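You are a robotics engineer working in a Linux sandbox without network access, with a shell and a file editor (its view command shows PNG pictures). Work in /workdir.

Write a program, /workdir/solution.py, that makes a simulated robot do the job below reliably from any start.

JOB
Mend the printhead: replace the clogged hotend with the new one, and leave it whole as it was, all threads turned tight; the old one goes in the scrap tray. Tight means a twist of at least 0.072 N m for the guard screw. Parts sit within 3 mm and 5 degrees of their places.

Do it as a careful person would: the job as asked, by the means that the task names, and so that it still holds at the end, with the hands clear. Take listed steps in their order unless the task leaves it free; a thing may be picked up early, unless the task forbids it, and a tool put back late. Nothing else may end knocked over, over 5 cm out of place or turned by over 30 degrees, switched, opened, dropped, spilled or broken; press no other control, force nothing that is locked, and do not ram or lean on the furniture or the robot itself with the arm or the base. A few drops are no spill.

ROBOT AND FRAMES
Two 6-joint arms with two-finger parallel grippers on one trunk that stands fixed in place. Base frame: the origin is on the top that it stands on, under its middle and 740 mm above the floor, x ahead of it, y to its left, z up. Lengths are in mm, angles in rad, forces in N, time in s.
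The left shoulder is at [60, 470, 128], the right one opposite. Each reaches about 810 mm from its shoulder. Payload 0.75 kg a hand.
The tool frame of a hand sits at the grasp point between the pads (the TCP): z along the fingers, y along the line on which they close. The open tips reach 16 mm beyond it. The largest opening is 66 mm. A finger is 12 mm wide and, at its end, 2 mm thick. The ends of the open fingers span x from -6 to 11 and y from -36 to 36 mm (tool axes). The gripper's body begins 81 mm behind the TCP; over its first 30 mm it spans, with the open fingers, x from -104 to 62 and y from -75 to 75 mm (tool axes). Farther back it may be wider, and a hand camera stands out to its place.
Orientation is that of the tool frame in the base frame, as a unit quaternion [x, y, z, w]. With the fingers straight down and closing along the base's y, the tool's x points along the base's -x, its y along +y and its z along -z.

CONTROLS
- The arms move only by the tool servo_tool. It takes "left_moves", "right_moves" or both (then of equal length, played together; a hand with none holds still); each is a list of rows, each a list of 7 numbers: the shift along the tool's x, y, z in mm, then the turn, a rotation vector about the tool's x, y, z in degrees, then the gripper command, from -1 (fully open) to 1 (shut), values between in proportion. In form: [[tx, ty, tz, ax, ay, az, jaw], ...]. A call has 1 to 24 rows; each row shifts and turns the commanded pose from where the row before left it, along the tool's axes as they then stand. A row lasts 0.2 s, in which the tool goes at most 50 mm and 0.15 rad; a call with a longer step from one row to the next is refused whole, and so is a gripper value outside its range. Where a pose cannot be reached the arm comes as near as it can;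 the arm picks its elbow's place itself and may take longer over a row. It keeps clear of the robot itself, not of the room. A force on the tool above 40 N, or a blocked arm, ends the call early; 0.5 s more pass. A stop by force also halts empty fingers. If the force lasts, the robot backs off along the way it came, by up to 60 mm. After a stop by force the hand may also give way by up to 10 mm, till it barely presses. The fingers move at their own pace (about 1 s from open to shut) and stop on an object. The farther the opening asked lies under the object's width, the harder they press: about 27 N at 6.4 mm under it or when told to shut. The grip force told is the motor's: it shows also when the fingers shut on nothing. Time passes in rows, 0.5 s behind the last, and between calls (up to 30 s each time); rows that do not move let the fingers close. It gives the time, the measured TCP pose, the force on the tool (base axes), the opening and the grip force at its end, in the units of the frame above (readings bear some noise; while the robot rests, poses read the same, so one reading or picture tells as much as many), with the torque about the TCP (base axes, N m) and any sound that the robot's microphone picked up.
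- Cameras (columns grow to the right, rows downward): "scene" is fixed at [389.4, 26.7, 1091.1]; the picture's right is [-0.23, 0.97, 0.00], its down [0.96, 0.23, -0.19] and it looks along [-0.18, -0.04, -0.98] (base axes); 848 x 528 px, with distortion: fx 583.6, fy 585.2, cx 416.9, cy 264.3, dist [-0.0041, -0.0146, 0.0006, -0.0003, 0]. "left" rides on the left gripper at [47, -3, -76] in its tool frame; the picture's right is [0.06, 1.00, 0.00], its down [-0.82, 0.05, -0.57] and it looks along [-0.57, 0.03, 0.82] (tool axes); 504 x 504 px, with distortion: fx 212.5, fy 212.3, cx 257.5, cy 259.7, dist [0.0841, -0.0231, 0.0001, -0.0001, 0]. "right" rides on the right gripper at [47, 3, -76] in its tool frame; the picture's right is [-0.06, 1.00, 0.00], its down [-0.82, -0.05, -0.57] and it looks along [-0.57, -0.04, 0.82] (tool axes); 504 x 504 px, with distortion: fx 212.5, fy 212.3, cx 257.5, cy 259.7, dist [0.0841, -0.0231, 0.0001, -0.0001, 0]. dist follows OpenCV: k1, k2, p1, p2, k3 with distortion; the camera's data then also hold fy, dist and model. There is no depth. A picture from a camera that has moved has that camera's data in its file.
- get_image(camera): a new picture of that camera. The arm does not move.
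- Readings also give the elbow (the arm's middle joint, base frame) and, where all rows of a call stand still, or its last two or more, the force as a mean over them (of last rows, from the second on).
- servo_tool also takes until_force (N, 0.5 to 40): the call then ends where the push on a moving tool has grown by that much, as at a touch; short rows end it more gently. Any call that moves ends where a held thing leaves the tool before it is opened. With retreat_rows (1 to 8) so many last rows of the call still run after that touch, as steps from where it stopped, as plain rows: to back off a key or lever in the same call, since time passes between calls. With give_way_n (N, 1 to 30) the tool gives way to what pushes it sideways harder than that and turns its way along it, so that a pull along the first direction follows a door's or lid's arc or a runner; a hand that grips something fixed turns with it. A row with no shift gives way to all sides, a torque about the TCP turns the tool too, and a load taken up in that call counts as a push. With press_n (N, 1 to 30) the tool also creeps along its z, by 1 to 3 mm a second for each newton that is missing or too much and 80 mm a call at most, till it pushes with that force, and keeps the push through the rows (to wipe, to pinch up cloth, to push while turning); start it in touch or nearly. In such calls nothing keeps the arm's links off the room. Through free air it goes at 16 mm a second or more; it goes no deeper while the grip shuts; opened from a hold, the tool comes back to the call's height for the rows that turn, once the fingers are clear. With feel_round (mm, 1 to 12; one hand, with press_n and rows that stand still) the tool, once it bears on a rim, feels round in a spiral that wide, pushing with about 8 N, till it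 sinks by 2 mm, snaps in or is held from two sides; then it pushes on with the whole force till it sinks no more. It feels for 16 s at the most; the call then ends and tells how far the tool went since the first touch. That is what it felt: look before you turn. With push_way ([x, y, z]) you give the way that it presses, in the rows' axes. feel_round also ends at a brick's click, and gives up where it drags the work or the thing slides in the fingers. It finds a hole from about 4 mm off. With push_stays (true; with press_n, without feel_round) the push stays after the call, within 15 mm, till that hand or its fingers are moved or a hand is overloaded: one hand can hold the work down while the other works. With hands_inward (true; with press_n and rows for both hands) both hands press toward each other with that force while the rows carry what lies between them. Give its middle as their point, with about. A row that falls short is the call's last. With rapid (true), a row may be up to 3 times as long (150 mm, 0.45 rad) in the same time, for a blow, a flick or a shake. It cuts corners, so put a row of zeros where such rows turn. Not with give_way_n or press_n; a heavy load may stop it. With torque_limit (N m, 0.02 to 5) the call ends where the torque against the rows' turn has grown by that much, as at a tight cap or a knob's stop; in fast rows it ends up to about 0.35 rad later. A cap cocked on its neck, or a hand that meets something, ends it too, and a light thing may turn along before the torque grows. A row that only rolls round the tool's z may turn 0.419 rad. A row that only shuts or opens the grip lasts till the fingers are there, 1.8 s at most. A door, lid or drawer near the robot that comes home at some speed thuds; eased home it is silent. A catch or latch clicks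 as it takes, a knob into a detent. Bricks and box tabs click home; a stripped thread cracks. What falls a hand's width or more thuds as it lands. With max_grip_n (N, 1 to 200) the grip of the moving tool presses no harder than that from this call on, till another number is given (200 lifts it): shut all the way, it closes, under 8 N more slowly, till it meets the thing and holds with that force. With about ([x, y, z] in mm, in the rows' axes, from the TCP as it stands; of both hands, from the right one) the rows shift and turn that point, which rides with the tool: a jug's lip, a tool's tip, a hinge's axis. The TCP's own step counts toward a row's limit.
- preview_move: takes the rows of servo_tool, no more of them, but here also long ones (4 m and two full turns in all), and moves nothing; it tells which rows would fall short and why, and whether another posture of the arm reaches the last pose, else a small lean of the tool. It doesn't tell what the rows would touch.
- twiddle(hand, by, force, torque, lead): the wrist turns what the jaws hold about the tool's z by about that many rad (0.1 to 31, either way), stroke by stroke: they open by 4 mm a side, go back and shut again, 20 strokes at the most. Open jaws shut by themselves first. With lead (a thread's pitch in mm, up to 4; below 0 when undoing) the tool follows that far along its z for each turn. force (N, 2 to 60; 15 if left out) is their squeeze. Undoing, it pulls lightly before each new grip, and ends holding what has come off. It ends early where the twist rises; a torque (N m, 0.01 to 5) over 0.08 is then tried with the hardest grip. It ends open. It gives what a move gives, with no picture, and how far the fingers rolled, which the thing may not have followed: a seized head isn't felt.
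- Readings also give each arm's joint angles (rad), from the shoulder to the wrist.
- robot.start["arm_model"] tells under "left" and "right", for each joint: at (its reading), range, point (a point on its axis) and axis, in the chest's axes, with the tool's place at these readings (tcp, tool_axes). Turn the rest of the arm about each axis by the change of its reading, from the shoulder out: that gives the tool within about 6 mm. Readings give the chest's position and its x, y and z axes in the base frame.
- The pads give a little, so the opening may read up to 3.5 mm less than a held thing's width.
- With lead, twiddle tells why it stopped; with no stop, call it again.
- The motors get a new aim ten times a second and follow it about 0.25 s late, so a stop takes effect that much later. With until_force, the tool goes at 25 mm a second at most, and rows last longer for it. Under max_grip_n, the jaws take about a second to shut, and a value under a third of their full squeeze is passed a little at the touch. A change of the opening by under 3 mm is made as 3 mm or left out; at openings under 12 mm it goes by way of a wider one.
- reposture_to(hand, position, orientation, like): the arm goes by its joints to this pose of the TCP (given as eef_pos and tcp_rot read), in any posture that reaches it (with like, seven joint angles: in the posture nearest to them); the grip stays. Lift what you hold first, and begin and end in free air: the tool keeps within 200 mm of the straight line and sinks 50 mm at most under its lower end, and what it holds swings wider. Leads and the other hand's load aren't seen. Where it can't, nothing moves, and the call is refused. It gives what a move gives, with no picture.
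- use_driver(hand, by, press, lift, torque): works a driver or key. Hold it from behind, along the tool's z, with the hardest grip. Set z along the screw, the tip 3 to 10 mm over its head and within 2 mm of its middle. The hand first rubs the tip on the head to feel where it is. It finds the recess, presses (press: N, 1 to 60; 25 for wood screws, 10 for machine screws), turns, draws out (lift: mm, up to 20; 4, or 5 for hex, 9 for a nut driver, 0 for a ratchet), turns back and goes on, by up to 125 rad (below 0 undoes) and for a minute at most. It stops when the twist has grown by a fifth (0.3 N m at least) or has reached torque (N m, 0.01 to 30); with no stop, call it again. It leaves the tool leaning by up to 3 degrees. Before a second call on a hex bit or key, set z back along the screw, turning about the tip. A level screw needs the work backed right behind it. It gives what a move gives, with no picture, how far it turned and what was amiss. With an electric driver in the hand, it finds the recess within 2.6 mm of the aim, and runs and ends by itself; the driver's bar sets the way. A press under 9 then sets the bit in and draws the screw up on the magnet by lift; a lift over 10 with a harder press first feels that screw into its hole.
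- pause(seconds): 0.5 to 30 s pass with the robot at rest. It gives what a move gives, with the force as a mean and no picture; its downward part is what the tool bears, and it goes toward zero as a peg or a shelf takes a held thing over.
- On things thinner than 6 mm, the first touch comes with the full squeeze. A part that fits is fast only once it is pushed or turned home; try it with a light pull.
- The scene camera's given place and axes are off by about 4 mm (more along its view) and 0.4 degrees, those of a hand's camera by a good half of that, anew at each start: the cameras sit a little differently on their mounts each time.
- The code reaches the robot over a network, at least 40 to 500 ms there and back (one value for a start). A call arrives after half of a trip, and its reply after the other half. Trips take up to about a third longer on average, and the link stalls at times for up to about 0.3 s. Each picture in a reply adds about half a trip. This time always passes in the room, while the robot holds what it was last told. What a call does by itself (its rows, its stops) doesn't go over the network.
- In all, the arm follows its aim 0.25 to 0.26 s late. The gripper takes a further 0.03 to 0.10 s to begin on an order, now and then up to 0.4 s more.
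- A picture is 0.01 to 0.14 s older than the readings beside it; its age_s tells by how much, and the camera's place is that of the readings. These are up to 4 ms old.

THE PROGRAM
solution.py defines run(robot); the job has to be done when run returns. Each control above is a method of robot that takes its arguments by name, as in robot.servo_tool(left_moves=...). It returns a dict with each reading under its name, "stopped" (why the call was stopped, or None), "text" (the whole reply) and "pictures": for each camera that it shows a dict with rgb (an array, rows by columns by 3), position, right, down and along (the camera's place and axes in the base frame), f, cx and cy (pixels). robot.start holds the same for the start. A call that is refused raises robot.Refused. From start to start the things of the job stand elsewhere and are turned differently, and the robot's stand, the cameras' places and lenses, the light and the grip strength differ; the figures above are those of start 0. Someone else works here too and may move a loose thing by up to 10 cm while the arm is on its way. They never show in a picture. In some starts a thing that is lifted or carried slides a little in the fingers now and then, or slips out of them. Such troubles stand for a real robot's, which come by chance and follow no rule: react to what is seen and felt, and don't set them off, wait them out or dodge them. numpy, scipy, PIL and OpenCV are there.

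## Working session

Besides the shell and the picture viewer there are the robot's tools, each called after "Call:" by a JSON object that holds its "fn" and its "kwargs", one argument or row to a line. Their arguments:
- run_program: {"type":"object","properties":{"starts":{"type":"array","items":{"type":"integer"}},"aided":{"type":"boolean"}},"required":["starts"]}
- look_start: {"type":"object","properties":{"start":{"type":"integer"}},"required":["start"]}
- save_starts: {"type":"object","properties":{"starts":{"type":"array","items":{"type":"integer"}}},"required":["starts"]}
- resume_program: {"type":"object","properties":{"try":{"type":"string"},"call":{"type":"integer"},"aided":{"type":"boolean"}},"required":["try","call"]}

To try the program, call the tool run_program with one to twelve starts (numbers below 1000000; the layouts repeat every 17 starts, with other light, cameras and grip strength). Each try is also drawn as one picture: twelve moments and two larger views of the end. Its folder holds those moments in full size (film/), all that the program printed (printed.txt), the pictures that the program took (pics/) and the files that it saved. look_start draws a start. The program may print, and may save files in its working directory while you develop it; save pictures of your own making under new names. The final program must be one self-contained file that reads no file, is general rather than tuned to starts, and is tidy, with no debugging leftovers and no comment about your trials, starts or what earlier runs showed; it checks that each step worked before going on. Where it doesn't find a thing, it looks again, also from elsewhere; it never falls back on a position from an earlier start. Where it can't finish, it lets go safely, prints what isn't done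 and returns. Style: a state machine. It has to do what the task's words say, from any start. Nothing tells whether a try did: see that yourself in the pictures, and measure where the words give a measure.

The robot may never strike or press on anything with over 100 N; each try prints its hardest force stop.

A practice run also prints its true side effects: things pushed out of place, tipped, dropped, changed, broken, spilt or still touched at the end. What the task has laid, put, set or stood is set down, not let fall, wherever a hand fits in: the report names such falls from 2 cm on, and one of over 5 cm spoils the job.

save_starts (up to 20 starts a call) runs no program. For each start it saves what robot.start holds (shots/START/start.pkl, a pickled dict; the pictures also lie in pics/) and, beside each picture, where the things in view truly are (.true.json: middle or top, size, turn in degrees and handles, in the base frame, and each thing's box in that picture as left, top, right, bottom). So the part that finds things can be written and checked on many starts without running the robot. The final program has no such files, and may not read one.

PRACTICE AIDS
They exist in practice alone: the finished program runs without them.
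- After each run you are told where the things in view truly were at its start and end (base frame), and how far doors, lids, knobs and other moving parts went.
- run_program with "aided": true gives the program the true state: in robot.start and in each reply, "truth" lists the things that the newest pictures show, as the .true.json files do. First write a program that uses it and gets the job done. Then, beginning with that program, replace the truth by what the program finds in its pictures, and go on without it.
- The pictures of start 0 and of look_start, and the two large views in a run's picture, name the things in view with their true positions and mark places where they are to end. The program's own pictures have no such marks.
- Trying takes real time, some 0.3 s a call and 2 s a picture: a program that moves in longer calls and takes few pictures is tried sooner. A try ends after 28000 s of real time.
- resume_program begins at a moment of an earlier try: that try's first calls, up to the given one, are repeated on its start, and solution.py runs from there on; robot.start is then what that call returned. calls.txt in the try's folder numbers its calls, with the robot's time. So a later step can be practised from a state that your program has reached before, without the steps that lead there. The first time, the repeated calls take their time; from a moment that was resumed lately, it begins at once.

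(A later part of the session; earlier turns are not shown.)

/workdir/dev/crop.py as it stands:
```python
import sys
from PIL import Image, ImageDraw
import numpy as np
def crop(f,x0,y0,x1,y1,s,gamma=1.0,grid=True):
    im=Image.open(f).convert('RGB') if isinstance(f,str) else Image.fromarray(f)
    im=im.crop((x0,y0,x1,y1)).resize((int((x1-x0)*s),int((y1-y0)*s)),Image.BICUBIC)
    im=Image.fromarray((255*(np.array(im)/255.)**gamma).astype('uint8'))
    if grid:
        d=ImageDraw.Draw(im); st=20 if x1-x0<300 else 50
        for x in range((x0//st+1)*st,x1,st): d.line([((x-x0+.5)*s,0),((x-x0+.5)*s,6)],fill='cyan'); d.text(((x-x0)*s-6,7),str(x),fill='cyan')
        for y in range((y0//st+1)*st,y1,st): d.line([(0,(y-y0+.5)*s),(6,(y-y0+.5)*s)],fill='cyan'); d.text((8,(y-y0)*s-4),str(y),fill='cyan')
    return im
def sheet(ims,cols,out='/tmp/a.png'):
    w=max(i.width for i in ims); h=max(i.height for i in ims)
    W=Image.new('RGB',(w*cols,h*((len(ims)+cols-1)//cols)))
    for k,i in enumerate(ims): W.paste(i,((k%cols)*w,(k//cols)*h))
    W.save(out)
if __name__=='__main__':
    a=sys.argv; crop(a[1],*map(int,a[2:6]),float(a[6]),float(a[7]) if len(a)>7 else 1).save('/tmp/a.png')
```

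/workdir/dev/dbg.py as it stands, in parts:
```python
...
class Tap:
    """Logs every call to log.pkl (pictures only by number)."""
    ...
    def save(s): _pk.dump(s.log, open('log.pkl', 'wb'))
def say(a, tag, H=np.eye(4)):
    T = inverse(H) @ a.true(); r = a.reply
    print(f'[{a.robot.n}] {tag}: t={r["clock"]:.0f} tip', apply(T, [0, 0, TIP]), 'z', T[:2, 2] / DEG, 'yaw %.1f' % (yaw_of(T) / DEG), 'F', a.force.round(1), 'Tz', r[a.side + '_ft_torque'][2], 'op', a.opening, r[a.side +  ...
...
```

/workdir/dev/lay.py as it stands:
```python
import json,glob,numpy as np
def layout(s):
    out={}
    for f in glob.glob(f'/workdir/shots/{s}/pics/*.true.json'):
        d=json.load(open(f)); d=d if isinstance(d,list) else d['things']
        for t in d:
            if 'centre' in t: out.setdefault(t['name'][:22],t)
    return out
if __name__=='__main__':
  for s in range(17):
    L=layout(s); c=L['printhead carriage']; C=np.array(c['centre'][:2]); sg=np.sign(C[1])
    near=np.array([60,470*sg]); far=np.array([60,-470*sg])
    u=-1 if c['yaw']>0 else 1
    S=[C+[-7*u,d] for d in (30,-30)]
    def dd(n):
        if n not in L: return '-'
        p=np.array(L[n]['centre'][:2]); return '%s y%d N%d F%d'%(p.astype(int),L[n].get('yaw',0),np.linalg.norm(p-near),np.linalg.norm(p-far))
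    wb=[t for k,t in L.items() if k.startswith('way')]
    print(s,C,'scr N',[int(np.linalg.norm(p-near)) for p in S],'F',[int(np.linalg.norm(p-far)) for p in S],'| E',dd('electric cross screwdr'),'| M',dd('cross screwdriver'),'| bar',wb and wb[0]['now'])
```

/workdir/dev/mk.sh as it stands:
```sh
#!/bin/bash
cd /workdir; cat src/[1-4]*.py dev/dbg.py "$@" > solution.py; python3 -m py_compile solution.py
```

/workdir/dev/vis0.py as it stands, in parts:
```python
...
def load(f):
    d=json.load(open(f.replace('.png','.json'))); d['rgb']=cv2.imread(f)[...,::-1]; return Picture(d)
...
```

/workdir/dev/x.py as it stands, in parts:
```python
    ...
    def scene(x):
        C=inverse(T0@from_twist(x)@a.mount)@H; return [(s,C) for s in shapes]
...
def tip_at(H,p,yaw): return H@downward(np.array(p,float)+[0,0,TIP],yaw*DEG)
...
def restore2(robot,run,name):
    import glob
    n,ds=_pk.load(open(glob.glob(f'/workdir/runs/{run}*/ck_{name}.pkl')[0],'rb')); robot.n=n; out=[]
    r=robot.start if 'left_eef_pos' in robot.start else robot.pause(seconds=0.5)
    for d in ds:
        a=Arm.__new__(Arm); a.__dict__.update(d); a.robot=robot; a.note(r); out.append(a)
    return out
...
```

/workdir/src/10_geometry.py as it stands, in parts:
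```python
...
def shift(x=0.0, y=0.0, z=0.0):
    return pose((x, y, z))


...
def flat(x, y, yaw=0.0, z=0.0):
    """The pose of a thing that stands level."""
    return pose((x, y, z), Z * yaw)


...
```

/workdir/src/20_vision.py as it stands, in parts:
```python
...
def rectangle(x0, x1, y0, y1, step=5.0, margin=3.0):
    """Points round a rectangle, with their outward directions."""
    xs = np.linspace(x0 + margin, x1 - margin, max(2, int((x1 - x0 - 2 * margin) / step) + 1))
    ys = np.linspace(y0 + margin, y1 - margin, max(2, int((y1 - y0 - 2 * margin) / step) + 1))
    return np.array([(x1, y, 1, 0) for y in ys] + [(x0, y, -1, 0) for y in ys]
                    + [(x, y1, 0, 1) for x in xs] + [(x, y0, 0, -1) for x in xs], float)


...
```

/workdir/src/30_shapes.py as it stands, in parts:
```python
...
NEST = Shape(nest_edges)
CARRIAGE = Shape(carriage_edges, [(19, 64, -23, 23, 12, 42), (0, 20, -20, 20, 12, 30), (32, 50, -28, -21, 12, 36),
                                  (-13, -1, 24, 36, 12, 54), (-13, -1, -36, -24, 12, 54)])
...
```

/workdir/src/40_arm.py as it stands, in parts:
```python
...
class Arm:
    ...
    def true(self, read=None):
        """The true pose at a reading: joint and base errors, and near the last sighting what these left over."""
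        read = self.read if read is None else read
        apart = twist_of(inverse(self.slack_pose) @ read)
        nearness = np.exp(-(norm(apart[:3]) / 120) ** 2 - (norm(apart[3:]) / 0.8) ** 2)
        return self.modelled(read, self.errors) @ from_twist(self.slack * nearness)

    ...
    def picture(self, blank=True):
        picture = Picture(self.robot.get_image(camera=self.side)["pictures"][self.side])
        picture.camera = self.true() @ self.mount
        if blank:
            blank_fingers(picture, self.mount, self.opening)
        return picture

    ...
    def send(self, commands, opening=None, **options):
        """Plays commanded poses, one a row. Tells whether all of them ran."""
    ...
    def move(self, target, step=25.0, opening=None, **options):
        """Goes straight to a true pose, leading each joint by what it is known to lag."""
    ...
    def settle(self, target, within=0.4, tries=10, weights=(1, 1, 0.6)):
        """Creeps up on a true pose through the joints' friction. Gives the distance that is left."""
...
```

View /tmp/a.png

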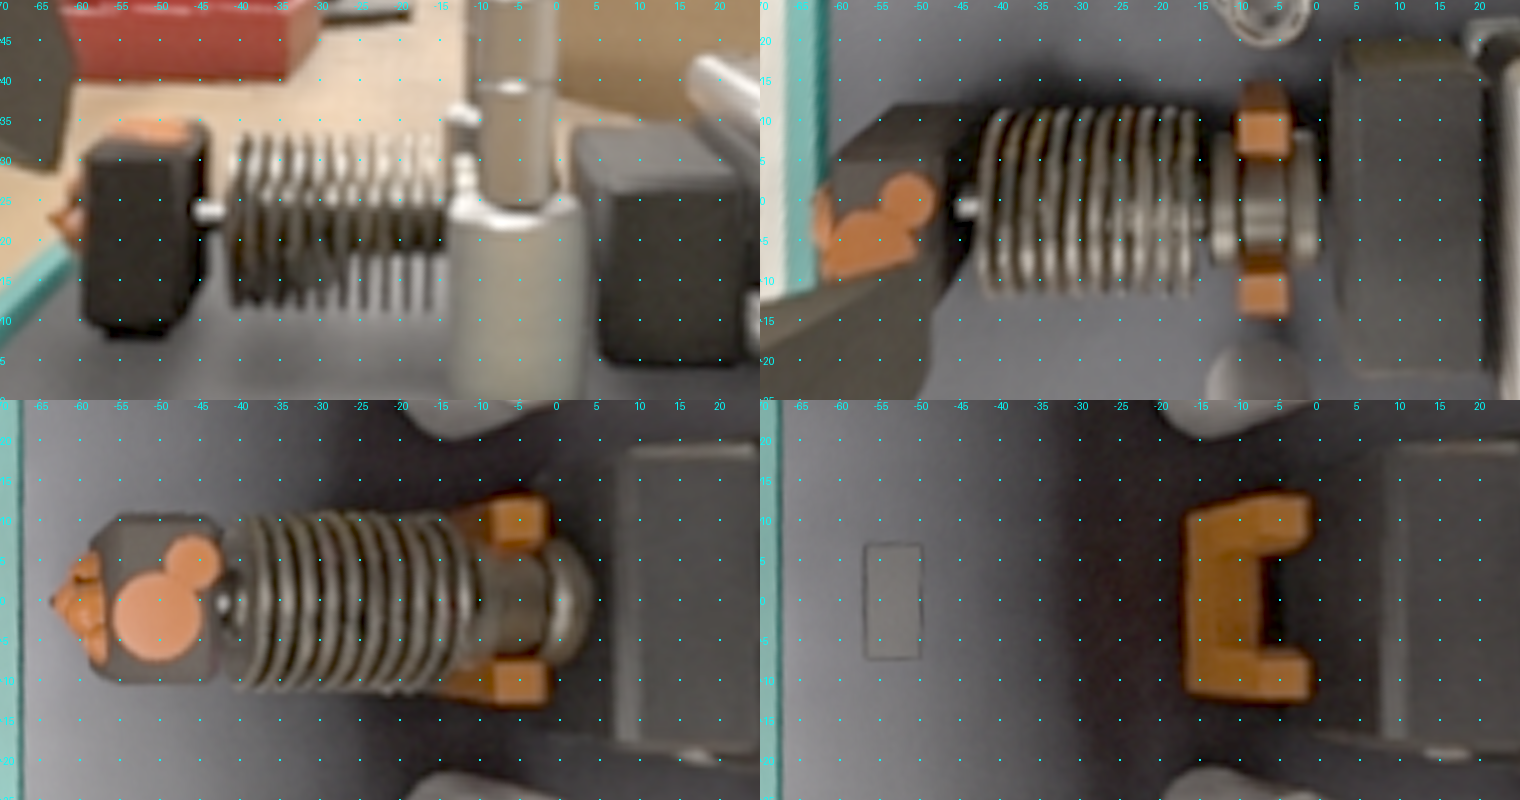

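```bash
cd /workdir && python3 - <<'E'
import sys; sys.path.insert(0,'dev')
from lay import *
L=layout(4)
for k,t in L.items(): print(k,{a:b for a,b in t.items() if a not in('name','box')})
E
```

```text
new hotend {'centre': [107.0, 31.0, 11.0], 'size': [22.0, 64.0, 22.0], 'yaw': 20.0, 'tilt': 0, 'foot_top_z': [0.0, 22.0]}
neck clamp {'centre': [81.0, 170.0, 35.0], 'size': [76.0, 14.0, 11.0], 'yaw': -90.0, 'tilt': 0, 'foot_top_z': [29.0, 40.0]}
fan duct {'centre': [62.0, 170.0, 29.0], 'size': [76.0, 52.0, 38.0], 'yaw': -90.0, 'tilt': 0, 'foot_top_z': [10.0, 48.0]}
small fan {'centre': [59.0, 170.0, 49.0], 'size': [40.0, 40.0, 10.0], 'yaw': -90.0, 'tilt': 0, 'foot_top_z': [44.0, 54.0]}
fan guard {'centre': [62.0, 170.0, 53.0], 'size': [76.0, 52.0, 7.0], 'yaw': -90.0, 'tilt': 0, 'foot_top_z': [50.0, 57.0]}
guard screw {'centre': [81.0, 200.0, 54.0], 'size': [9.0, 9.0, 14.0], 'yaw': -90.0, 'tilt': 0, 'foot_top_z': [47.0, 61.0]}
clogged hotend {'centre': [56.0, 170.0, 23.0], 'size': [22.0, 64.0, 22.0], 'yaw': -90.0, 'tilt': 0, 'foot_top_z': [12.0, 34.0]}
leaflet {'centre': [298.0, 226.0, 133.0], 'size': [420.0, 193.0, 265.0], 'yaw': -85.0, 'tilt': 0, 'foot_top_z': [0.0, 265.0]}
printhead carriage {'centre': [88.0, 170.0, 30.0], 'size': [84.0, 132.0, 48.0], 'yaw': -90.0, 'tilt': 0, 'foot_top_z': [6.0, 54.0]}
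electric cross screwdr {'centre': [195.0, -162.0, 159.0], 'size': [42.0, 42.0, 134.0], 'yaw': -92.0, 'tilt': 0, 'foot_top_z': [92.0, 226.0]}
way bar (green end pus {'centre': [200.0, -162.0, 108.0], 'moves': 'slides', 'axis': [-1.0, 0.04, 0.01], 'now': -5.0, 'shut_open': [-5.0, 5.0]}
screw block {'centre': [-52.0, 340.0, 7.0], 'size': [80.0, 36.0, 14.0], 'yaw': -90.0, 'tilt': 0, 'foot_top_z': [0.0, 14.0]}
tool block {'centre': [196.0, -120.0, 35.0], 'size': [190.0, 70.0, 70.0], 'yaw': -92.0, 'tilt': 0, 'foot_top_z': [0.0, 70.0]}
```

```bash
cd /workdir && cat > /tmp/m.py <<'E'
import sys; sys.path.insert(0,'dev')
from lay import *
from PIL import Image,ImageDraw
import pickle
S=0.34
W=Image.new('RGB',(6*270,3*400),'white'); d=ImageDraw.Draw(W)
col={'leaflet':'gray','tool block':'brown','scrap tray':'red','new hotend':'blue','screw block':'black','printhead carriage':'teal','electric cross screwdr':'green','cross screwdriver':'orange'}
names=set()
for s in range(17):
    L=layout(s); ox=(s%6)*270+50; oy=(s//6)*400+200
    P=lambda x,y:(ox+x*S,oy-y*S)
    d.text((ox-40,oy-190),str(s),fill='black'); d.rectangle([ox-50,oy-200,ox+220,oy+200],outline='lightgray')
    for k,t in L.items():
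        names.add(k)
        if k in col:
            a=np.radians(t['yaw']); R=np.array([[np.cos(a),-np.sin(a)],[np.sin(a),np.cos(a)]]); h=np.array(t['size'][:2])/2
            d.polygon([P(*(np.array(t['centre'][:2])+R@(h*c))) for c in ((1,1),(1,-1),(-1,-1),(-1,1))],outline=col[k])
    for c,r in (((60,470),60),((60,-470),60),((0,0),45)):
        x,y=P(*c); d.ellipse([x-r*S,y-r*S,x+r*S,y+r*S],outline='black')
    st=pickle.load(open(f'shots/{s}/start.pkl','rb'))
    for side in('left','right'):
        p=st[side+'_eef_pos']; x,y=P(*p[:2]); d.ellipse([x-2,y-2,x+2,y+2],fill='magenta'); d.text((x+3,y),str(int(p[2])),fill='magenta')
    c=st['pictures']['scene']['position']; x,y=P(*c[:2]); d.text((ox,oy-190),'cam '+str(np.round(c).astype(int)),fill='black')
W.save('/tmp/a.png'); print(names)
E
python3 /tmp/m.py
```

```text
{'neck clamp', 'guard screw', 'new hotend', 'tool block', 'clogged hotend', 'fan duct', 'cross screwdriver', 'leaflet', 'scrap tray', 'way bar (green end pus', 'electric cross screwdr', 'screw block', 'small fan', 'fan guard', 'printhead carriage'}
```

View /tmp/a.png

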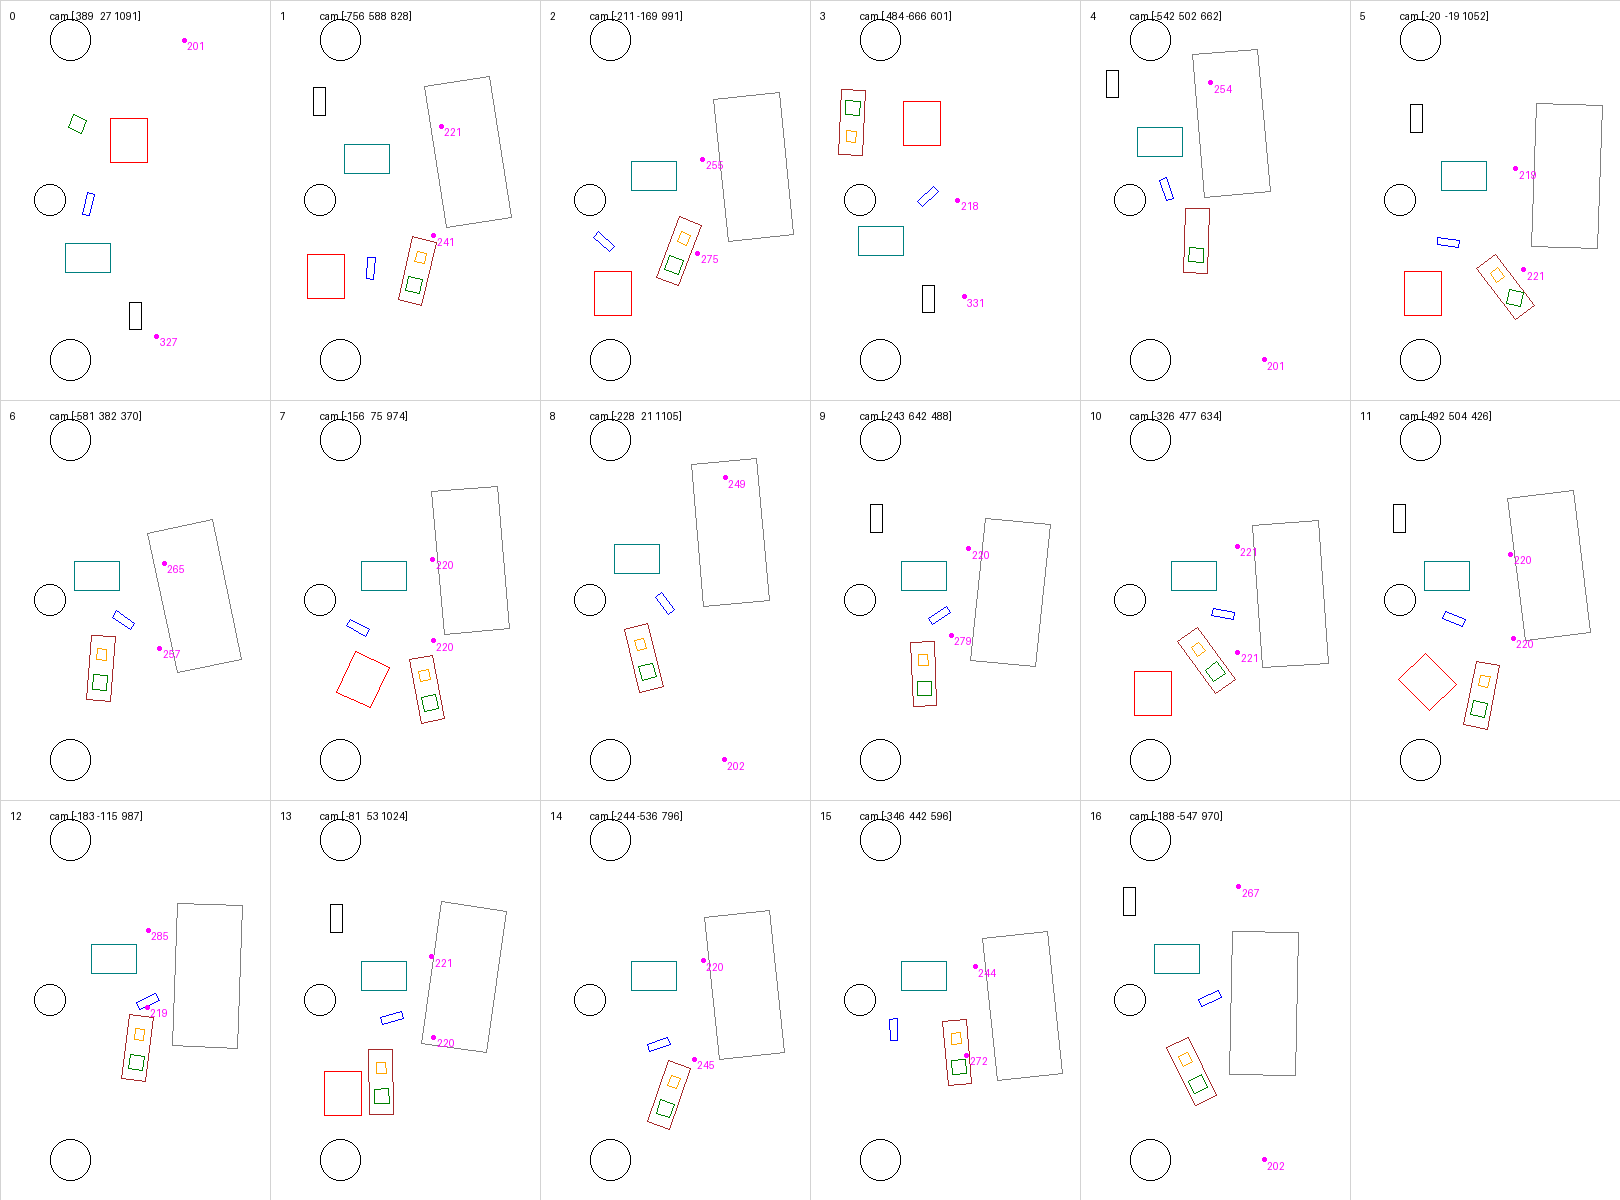

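```bash
cd /workdir && cat > /tmp/v.py <<'E'
from PIL import Image
import glob
W=Image.new('RGB',(848*2,528*2))
for i,s in enumerate((0,4,8,16)):
    f=glob.glob(f'/workdir/shots/{s}/pics/*scene.png')[0]
    W.paste(Image.open(f),(848*(i%2),528*(i//2)))
W.save('/tmp/a.png')
E
python3 /tmp/v.py
```

```text
(no output)
```

View /tmp/a.png

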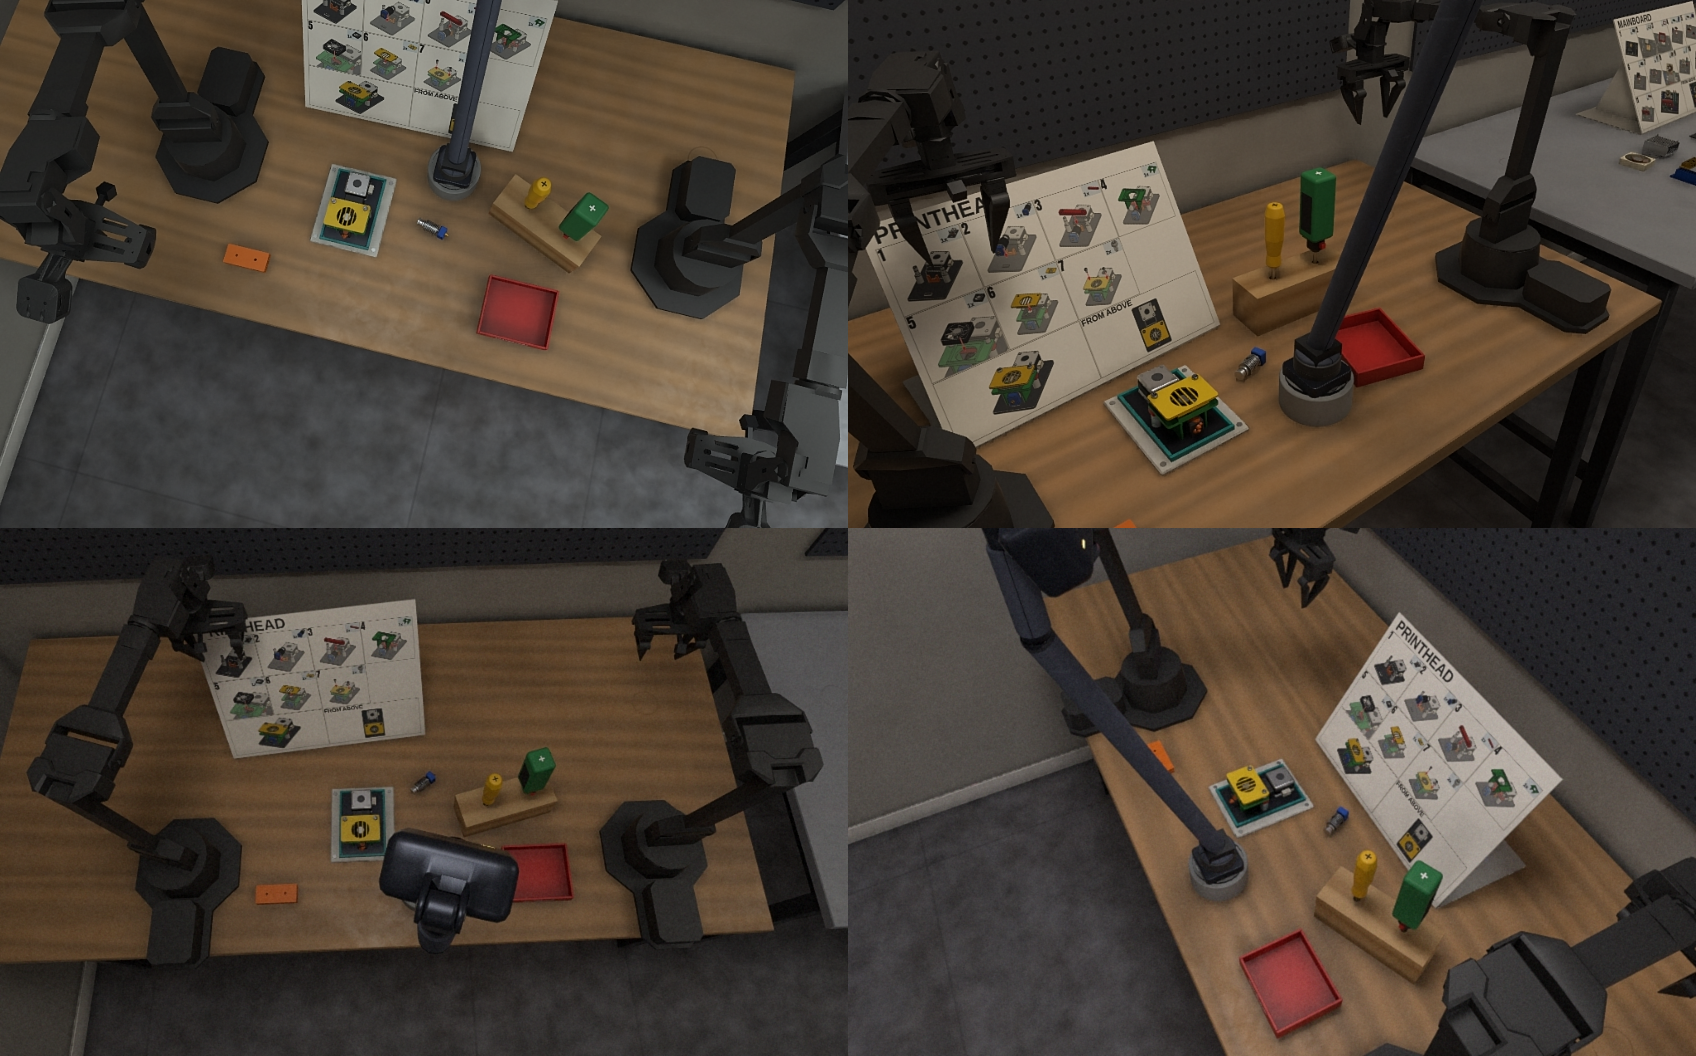

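```bash
cd /workdir && cat > /tmp/v.py <<'E'
from PIL import Image
import glob
S=(1,2,3,5,6,7,9,10,11,12,13,14,15)
w,h=476,296
W=Image.new('RGB',(w*4,h*4))
for i,s in enumerate(S):
    f=glob.glob(f'/workdir/shots/{s}/pics/*scene.png')[0]
    W.paste(Image.open(f).resize((w,h),Image.LANCZOS).point(lambda v:int(255*(v/255)**.75)),(w*(i%4),h*(i//4)))
W.save('/tmp/a.png')
E
python3 /tmp/v.py
```

```text
(no output)
```

View /tmp/a.png

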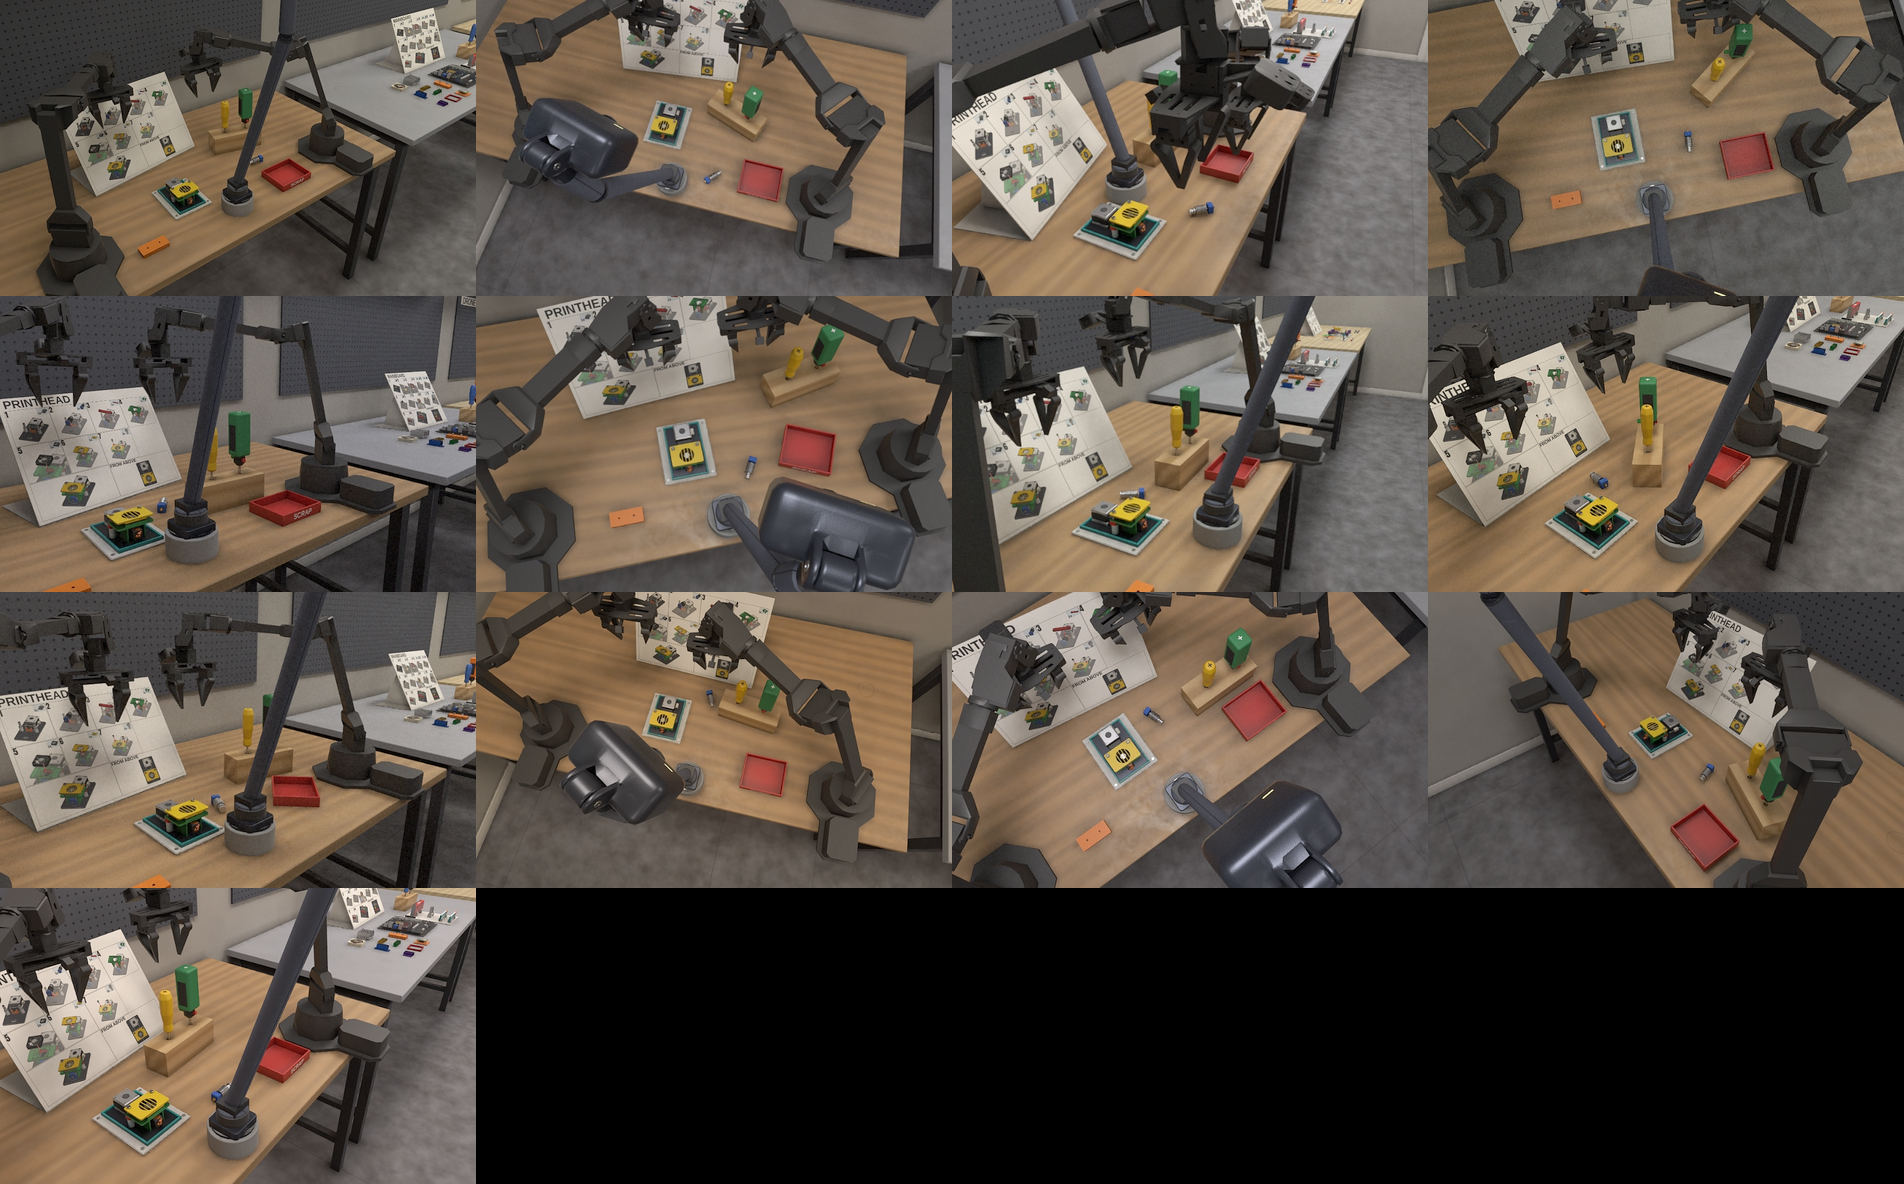

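```bash
cd /workdir
cat > dev/e24.py <<'E'
def run(robot):
    robot=Tap(robot); H=flat(188,70); S=[NEST,CARRIAGE]
    def tr(N=('printhead carriage','clogged hotend')): print('     ',[(t['centre'],t['yaw'],t['tilt']) for t in a.reply['truth'] if t['name'] in N])
    try:
        a,b=restore2(robot,'035','hup'); a.picture()
        G=tip_at(H,(-29,0,18),180)@shift(-3.8,0,0)
        for du,dv in ((0,0),(1.8,0),(-1.8,0.8)):
            T=shift(du,dv,0)@G
            a.move(shift(0,0,13)@T,10); a.settle(shift(0,0,13)@T,.4,6); say(a,'above %s'%du,H); tr()
            for dz in (9,6,3): a.move(shift(0,0,dz)@T,2); say(a,'down',H)
            tr()
            a.send([a.command]*3,press_n=8,feel_round=3); say(a,'feel',H); tr(); print(a.reply['text'][:400] if du==0 else a.reply['text'][:250])
            a.command=a.read.copy()
            a.move(shift(0,0,16)@a.true(),3); tr()
    finally: robot.save()
E
dev/mk.sh dev/x.py dev/e24.py
```

```text
(no output)
```

Call:
{"fn": "resume_program", "kwargs": {
  "try": "035_start2",
  "call": 498,
  "aided": true
}}

```text
start 2: the program ran to its end; ended at 713 s after 33 calls; force stops 0; side effects: ph worn is still touched; picture: runs/036_start2/film.png
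truly, at the start (base frame, mm): new hotend middle [41.0, -123.0, 11.0], turned -133.0 degrees; neck clamp middle [181.0, 70.0, 35.0], turned -90.0 degrees; fan duct middle [162.0, 70.0, 29.0], turned -90.0 degrees; small fan middle [159.0, 70.0, 49.0], turned -90.0 degrees; fan guard middle [162.0, 70.0, 53.0], turned -90.0 degrees; guard screw middle [181.0, 40.0, 54.0], turned -90.0 degrees; clogged hotend middle [156.0, 70.0, 23.0], turned -90.0 degrees; scrap tray top [68.0, -275.0, 4.0], turned -90.0 degrees; electric cross screwdriver middle [247.0, -191.0, 159.0], turned -111.0 degrees; cross screwdriver middle [276.0, -113.0, 101.0], turned -111.0 degrees; way bar (green end pushed in: it drives in; red: o middle [252.0, -193.0, 108.0], slid to -5.0 (shut -5.0, open 5.0); leaflet middle [482.0, 96.0, 133.0], turned -84.0 degrees; tool block middle [261.0, -151.0, 35.0], turned -111.0 degrees; printhead carriage middle [188.0, 70.0, 30.0], turned -90.0 degrees; scrap tray middle [68.0, -275.0, 13.0], turned -90.0 degrees
truly, at the end (base frame, mm): new hotend middle [41.0, -123.0, 11.0], turned -133.0 degrees; neck clamp middle [241.0, 307.0, 5.0], turned -90.0 degrees; fan duct middle [198.0, 334.0, 19.0], turned -89.0 degrees; small fan middle [239.0, 227.0, 5.0], turned -90.0 degrees; fan guard middle [163.0, 228.0, 3.0], turned -89.0 degrees; guard screw middle [182.0, 259.0, 7.0], turned 148.0 degrees; guard screw middle [182.0, 199.0, 7.0], turned 91.0 degrees; clogged hotend middle [144.0, 77.0, 36.0], turned -91.0 degrees; scrap tray top [68.0, -275.0, 4.0], turned -90.0 degrees; printhead carriage middle [188.0, 70.0, 30.0], turned -90.0 degrees; cross screwdriver middle [279.0, -119.0, 101.0], turned -112.0 degrees; electric cross screwdriver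 middle [246.0, -197.0, 159.0], turned -111.0 degrees; way bar (green end pushed in: it drives in; red: o middle [251.0, -198.0, 108.0], slid to -5.0 (shut -5.0, open 5.0); tool block middle [262.0, -156.0, 35.0], turned -113.0 degrees; screw block middle [48.0, 240.0, 7.0], turned -90.0 degrees; leaflet middle [482.0, 96.0, 133.0], turned -84.0 degrees
truly, parts that move: way bar (green end pushed in: it drives in; red: o slides from -5 (shut) to 5 (open) mm: -5 at the start, -5 to -5 on the way, -5 at the end
28]
left_opening: 20.8
left_gripper_force: 32.9
left_joint angles: [1.323, 0.346, 0.0, 1.778, 0.023, 1.002, 1.33]
left_elbow: [99.0, 317.0, 389.9]
right_eef_pos: [236.7, -67.0, 187.5]
right_tcp_rot: [
      [([158.0, 69.0, 32.0], -90.0, 1), ([188.0, 70.0, 30.0], -90.0, 0)]
[514] above 1.8: t=655 tip [-22.63  -0.19  30.78] z [-0.28 -0.08] yaw 179.6 F [ 2.  -5.5 -4.1] Tz -0.07 op 20.8 32.7  
      [([160.0, 70.0, 38.0], -90.0, 0), ([188.0, 70.0, 30.0], -90.0, 0)]
[515] down: t=658 tip [-23.    0.5  22.6] z [-0.4   0.38] yaw 179.7 F [-1.3  0.4  2.3] Tz -0.06 op 20.8 33.5  
[516] down: t=660 tip [-22.86   0.35  22.57] z [-0.52  0.15] yaw 179.8 F [ 1.7 -5.5 -5.3] Tz -0.09 op 20.8 32.7  
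[517] down: t=662 tip [-22.84   0.27  22.36] z [-0.41 -0.08] yaw 179.8 F [-1.7  4.9  2.8] Tz -0.13 op 20.8 32.6  
      [([160.0, 70.0, 30.0], -90.0, 0), ([188.0, 70.0, 30.0], -90.0, 0)]
[518] feel: t=679 tip [-25.21  -0.64  18.9 ] z [-1.1 -1.6] yaw -178.8 F [-3.5  0.2 10.3] Tz -0.04 op 20.8 32.5  
      [([157.0, 69.0, 27.0], -89.0, 8), ([188.0, 70.0, 30.0], -90.0, 0)]
clock: 678.9
left_eef_pos: [159.7, 66.2, 35.5]
left_tcp_rot: [-0.027, 0.999, -0.025, -0.015]
left_contact_force: [-8.0, -9.4, 9.9]
left_mean force: [-3.51, 0.2, 10.32]
left_ft_torque: [0.66, -0.37, -0.04]
left_opening: 20.8
left_gripper_force: 32.5
l
      [([162.0, 76.0, 39.0], -89.0, 8), ([189.0, 70.0, 31.0], -90.0, 1)]
[526] above -1.8: t=688 tip [-24.7    2.73  29.02] z [0.31 0.14] yaw 179.7 F [-2.1  8.2  0.6] Tz 0.02 op 20.8 33.1  
      [([157.0, 72.0, 36.0], -90.0, 9), ([188.0, 70.0, 30.0], -90.0, 0)]
[527] down: t=689 tip [-25.03   2.82  26.54] z [0.19 0.48] yaw 179.7 F [-0.3  4.9  0.5] Tz -0.11 op 20.8 33.4  
[528] down: t=691 tip [-25.26   4.1   22.43] z [0.19 0.48] yaw -180.0 F [ 0.2 -1.8  4.8] Tz -0.09 op 20.8 32.5  
[529] down: t=692 tip [-25.08   1.99  20.43] z [0.19 0.48] yaw -180.0 F [-1.6  8.4  0.7] Tz -0.08 op 20.8 32.5  
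      [([157.0, 72.0, 28.0], -90.0, 9), ([188.0, 70.0, 30.0], -90.0, 0)]
[530] feel: t=710 tip [-25.89   1.04  16.5 ] z [ 0.53 -2.39] yaw -179.2 F [-0.4 -1.4  9.9] Tz 0.13 op 20.8 32.9  
      [([156.0, 71.0, 25.0], -90.0, 5), ([188.0, 70.0, 30.0], -90.0, 0)]
clock: 709.8
left_eef_pos: [158.5, 68.2, 33.1]
left_tcp_rot: [-0.023, 0.999, -0.032, -0.001]
left_contact_force: [-1.6, -12.7, 11.1]
left_mean force: [-0.42, -1.43, 9.87]
left_ft_torque: [0.47, -0.5, 0.13]
left_opening: 20.8
left_gripper_force: 32.9

      [([144.0, 77.0, 36.0], -91.0, 4), ([188.0, 70.0, 30.0], -90.0, 0)]
```

```bash
cd /workdir && grep -v "^left_\|^right_\|^clock" runs/036_start2/printed.txt | head -16; python3 - <<'E'
exec(open('/workdir/dev/sn.py').read())
L=pickle.load(open('runs/036_start2/log.pkl','rb'))
for n,k,kw,r in L:
    if 'feel_round' in kw:
        print(n,{a:b for a,b in r.items() if not a.startswith(('left_','right_','truth','text','chest'))}); 
        print(r['text'][-600:]); break
E
```

```text
[502] above 0: t=625 tip [-25.29  -0.29  31.12] z [0.32 0.02] yaw 179.7 F [-2.2  3.9  0.5] Tz 0.1 op 20.8 32.9  
      [([157.0, 69.0, 37.0], -90.0, 0), ([188.0, 70.0, 30.0], -90.0, 0)]
[503] down: t=626 tip [-25.42   0.29  26.71] z [0.31 0.02] yaw 179.7 F [-0.5 -1.4  2.8] Tz 0.06 op 20.8 32.6  
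[504] down: t=628 tip [-25.62   0.64  24.43] z [0.31 0.25] yaw 179.7 F [-0.4  4.6  2. ] Tz 0.02 op 20.8 32.8  
[505] down: t=629 tip [-25.49   0.5   23.62] z [0.42 0.13] yaw 179.7 F [-1.7  3.1  5.9] Tz 0.12 op 20.8 33.0  
      [([157.0, 70.0, 29.0], -90.0, 1), ([188.0, 70.0, 30.0], -90.0, 0)]
[506] feel: t=646 tip [-26.15  -0.27  15.99] z [-0.17  0.25] yaw 179.3 F [-1.1  2.  10. ] Tz -0.28 op 20.8 32.9  
      [([156.0, 69.0, 23.0], -91.0, 0), ([188.0, 70.0, 30.0], -90.0, 0)]
      [([158.0, 69.0, 32.0], -90.0, 1), ([188.0, 70.0, 30.0], -90.0, 0)]
[514] above 1.8: t=655 tip [-22.63  -0.19  30.78] z [-0.28 -0.08] yaw 179.6 F [ 2.  -5.5 -4.1] Tz -0.07 op 20.8 32.7  
      [([160.0, 70.0, 38.0], -90.0, 0), ([188.0, 70.0, 30.0], -90.0, 0)]
[515] down: t=658 tip [-23.    0.5  22.6] z [-0.4   0.38] yaw 179.7 F [-1.3  0.4  2.3] Tz -0.06 op 20.8 33.5  
[516] down: t=660 tip [-22.86   0.35  22.57] z [-0.52  0.15] yaw 179.8 F [ 1.7 -5.5 -5.3] Tz -0.09 op 20.8 32.7  
[517] down: t=662 tip [-22.84   0.27  22.36] z [-0.41 -0.08] yaw 179.8 F [-1.7  4.9  2.8] Tz -0.13 op 20.8 32.6  
      [([160.0, 70.0, 30.0], -90.0, 0), ([188.0, 70.0, 30.0], -90.0, 0)]
[518] feel: t=679 tip [-25.21  -0.64  18.9 ] z [-1.1 -1.6] yaw -178.8 F [-3.5  0.2 10.3] Tz -0.04 op 20.8 32.5  
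506 {'stopped': None, 'clock': 646.5, "left joints allow a turn about the tool's z of": [4.363, -1.745], 'the left tool went since the first touch': [-0.5, -0.8, -7.6]}
elbow: [99.0, 317.0, 389.9]
right_eef_pos: [236.7, -67.0, 187.5]
right_tcp_rot: [-0.605, 0.682, 0.275, 0.307]
right_contact_force: [0.2, -0.4, 0.7]
right_mean force: [0.11, 0.06, -0.06]
right_ft_torque: [-0.02, 0.01, 0.0]
right_opening: 0.0
right_gripper_force: 24.0
right_joint angles: [1.011, -0.122, 0.0, 2.08, 0.733, 0.503, -0.97]
right_elbow: [72.0, -450.9, 433.0]
left joints allow a turn about the tool's z of: [4.363, -1.745]
the left tool went since the first touch: [-0.5, -0.8, -7.6]
chest position: [-0.1, 0.0, 127.9]
chest axes: [[1.0, 0.0, 0.0001], [0.0, 1.0, 0.0], [-0.0001, 0.0, 1.0]]
```

```bash
cd /workdir && for r in runs/*; do echo $r $(wc -l < $r/calls.txt) $(grep -c . $r/printed.txt); done | tr '\n' ';'; grep -l "forward(" dev/e*.py; cat dev/e11.py dev/e12.py
```

```text
runs/002_start2 2 43;runs/003_start2 44 42;runs/004_start2 201 0;runs/005_start2 46 72;runs/006_start2 108 59;runs/007_start2 70 73;runs/008_start2 30 12;runs/009_start2 90 6;runs/010_start2 192 21;runs/011_start2 217 26;runs/012_start2 393 16;runs/013_start2 168 24;runs/014_start2 44 12;runs/015_start2 83 26;runs/016_start2 118 37;runs/017_start2 103 17;runs/018_start2 129 26;runs/019_start2 187 23;runs/020_start2 289 21;runs/021_start2 327 22;runs/022_start2 389 21;runs/023_start2 353 0;runs/024_start2 351 22;runs/025_start2 365 14;runs/026_start2 374 7;runs/027_start2 379 21;runs/028_start2 403 17;runs/029_start2 411 18;runs/030_start2 412 29;runs/031_start2 406 16;runs/032_start2 408 22;runs/033_start2 440 7;runs/034_start2 477 18;runs/035_start2 518 19;runs/036_start2 531 56;dev/e14.py
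dev/e20.py
dev/e3.py
def run(robot):
    robot=Tap(robot); H=flat(188,70); S=[NEST,CARRIAGE,STACK]
    try:
        a,b=restore2(robot,'018','up'); a.picture(); held=b.held
        def st(F=0): 
            T=b.true()@held; print(F,'est',T[:3,3].round(1),(T[:2,2]/DEG).round(1),'F',b.force,b.reply.get('sound') or '',b.reply['stopped'] or '',b.reply['clock'],end=''); dtruth(b)
        jgo(a,lean((60,220,150),-60,20)); a.picture()
        tip=lambda:np.array([t['pivot'] for t in b.reply['truth'] if 'shaft' in t['name']][0])
        W=flat(182,102,-12*DEG,80); b.move(W@inverse(held)); b.picture()
        for z in (68,64):
            W[2,3]=z; b.settle(W@inverse(held)); st(); W[:2,3]+=[181,100]-tip()[:2]
        W[2,3]=60; b.move(W@inverse(held),3); st()
        press(b,[4,8,12,12,12,12,12,12,12,6,0],st)
        T=b.true()
        for z in (3,8,15,40): b.move(shift(0,0,z)@T,4); st()
        b.move(flat(200,-190,-25*DEG,130)@inverse(held))
        for k,(p,yaw) in enumerate((((-26,0,100),180),((-26,0,100),90),((-26,0,100),0))):
            jgo(a,tip_at(H,p,yaw)); look(a,H,S); snap(a,f'v{k}')
        truth(a); ck2([a,b],'free')
    finally: robot.save()
def run(robot):
    robot=Tap(robot); H=flat(188,70); S=[NEST,CARRIAGE,STACK]
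    try:
        a,b=restore2(robot,'019','free'); a.picture()
        def sc(): return [(t['centre'],t['yaw'],t['tilt']) for t in a.reply['truth'] if t['name']=='guard screw' and t['centre'][1]>70]
        z=59
        jgo(a,tip_at(H,(-7,30,80),0)); a.grip(17)
        for k in range(8):
            T=tip_at(H,(-7,30,z),0)
            if k: roll(a,220*DEG,step=.4)
            else: a.move(T,8)
            m=a.settle(T,.5); a.grip(0); o=a.opening
            roll(a,-220*DEG,dz=-.5,step=.3); say(a,'stroke',H); print('    ',round(m,2),o,sc()); a.grip(17); z+=.4
            if k==0: print(a.joints(a.read))
        ck2([a,b],'undone')
        a.move(shift(0,0,40)@a.true()); a.grip(66)
        jgo(a,tip_at(H,(-26,0,90),90)); look(a,H,S); truth(a); ck2([a,b],'free')
    finally: robot.save()
```

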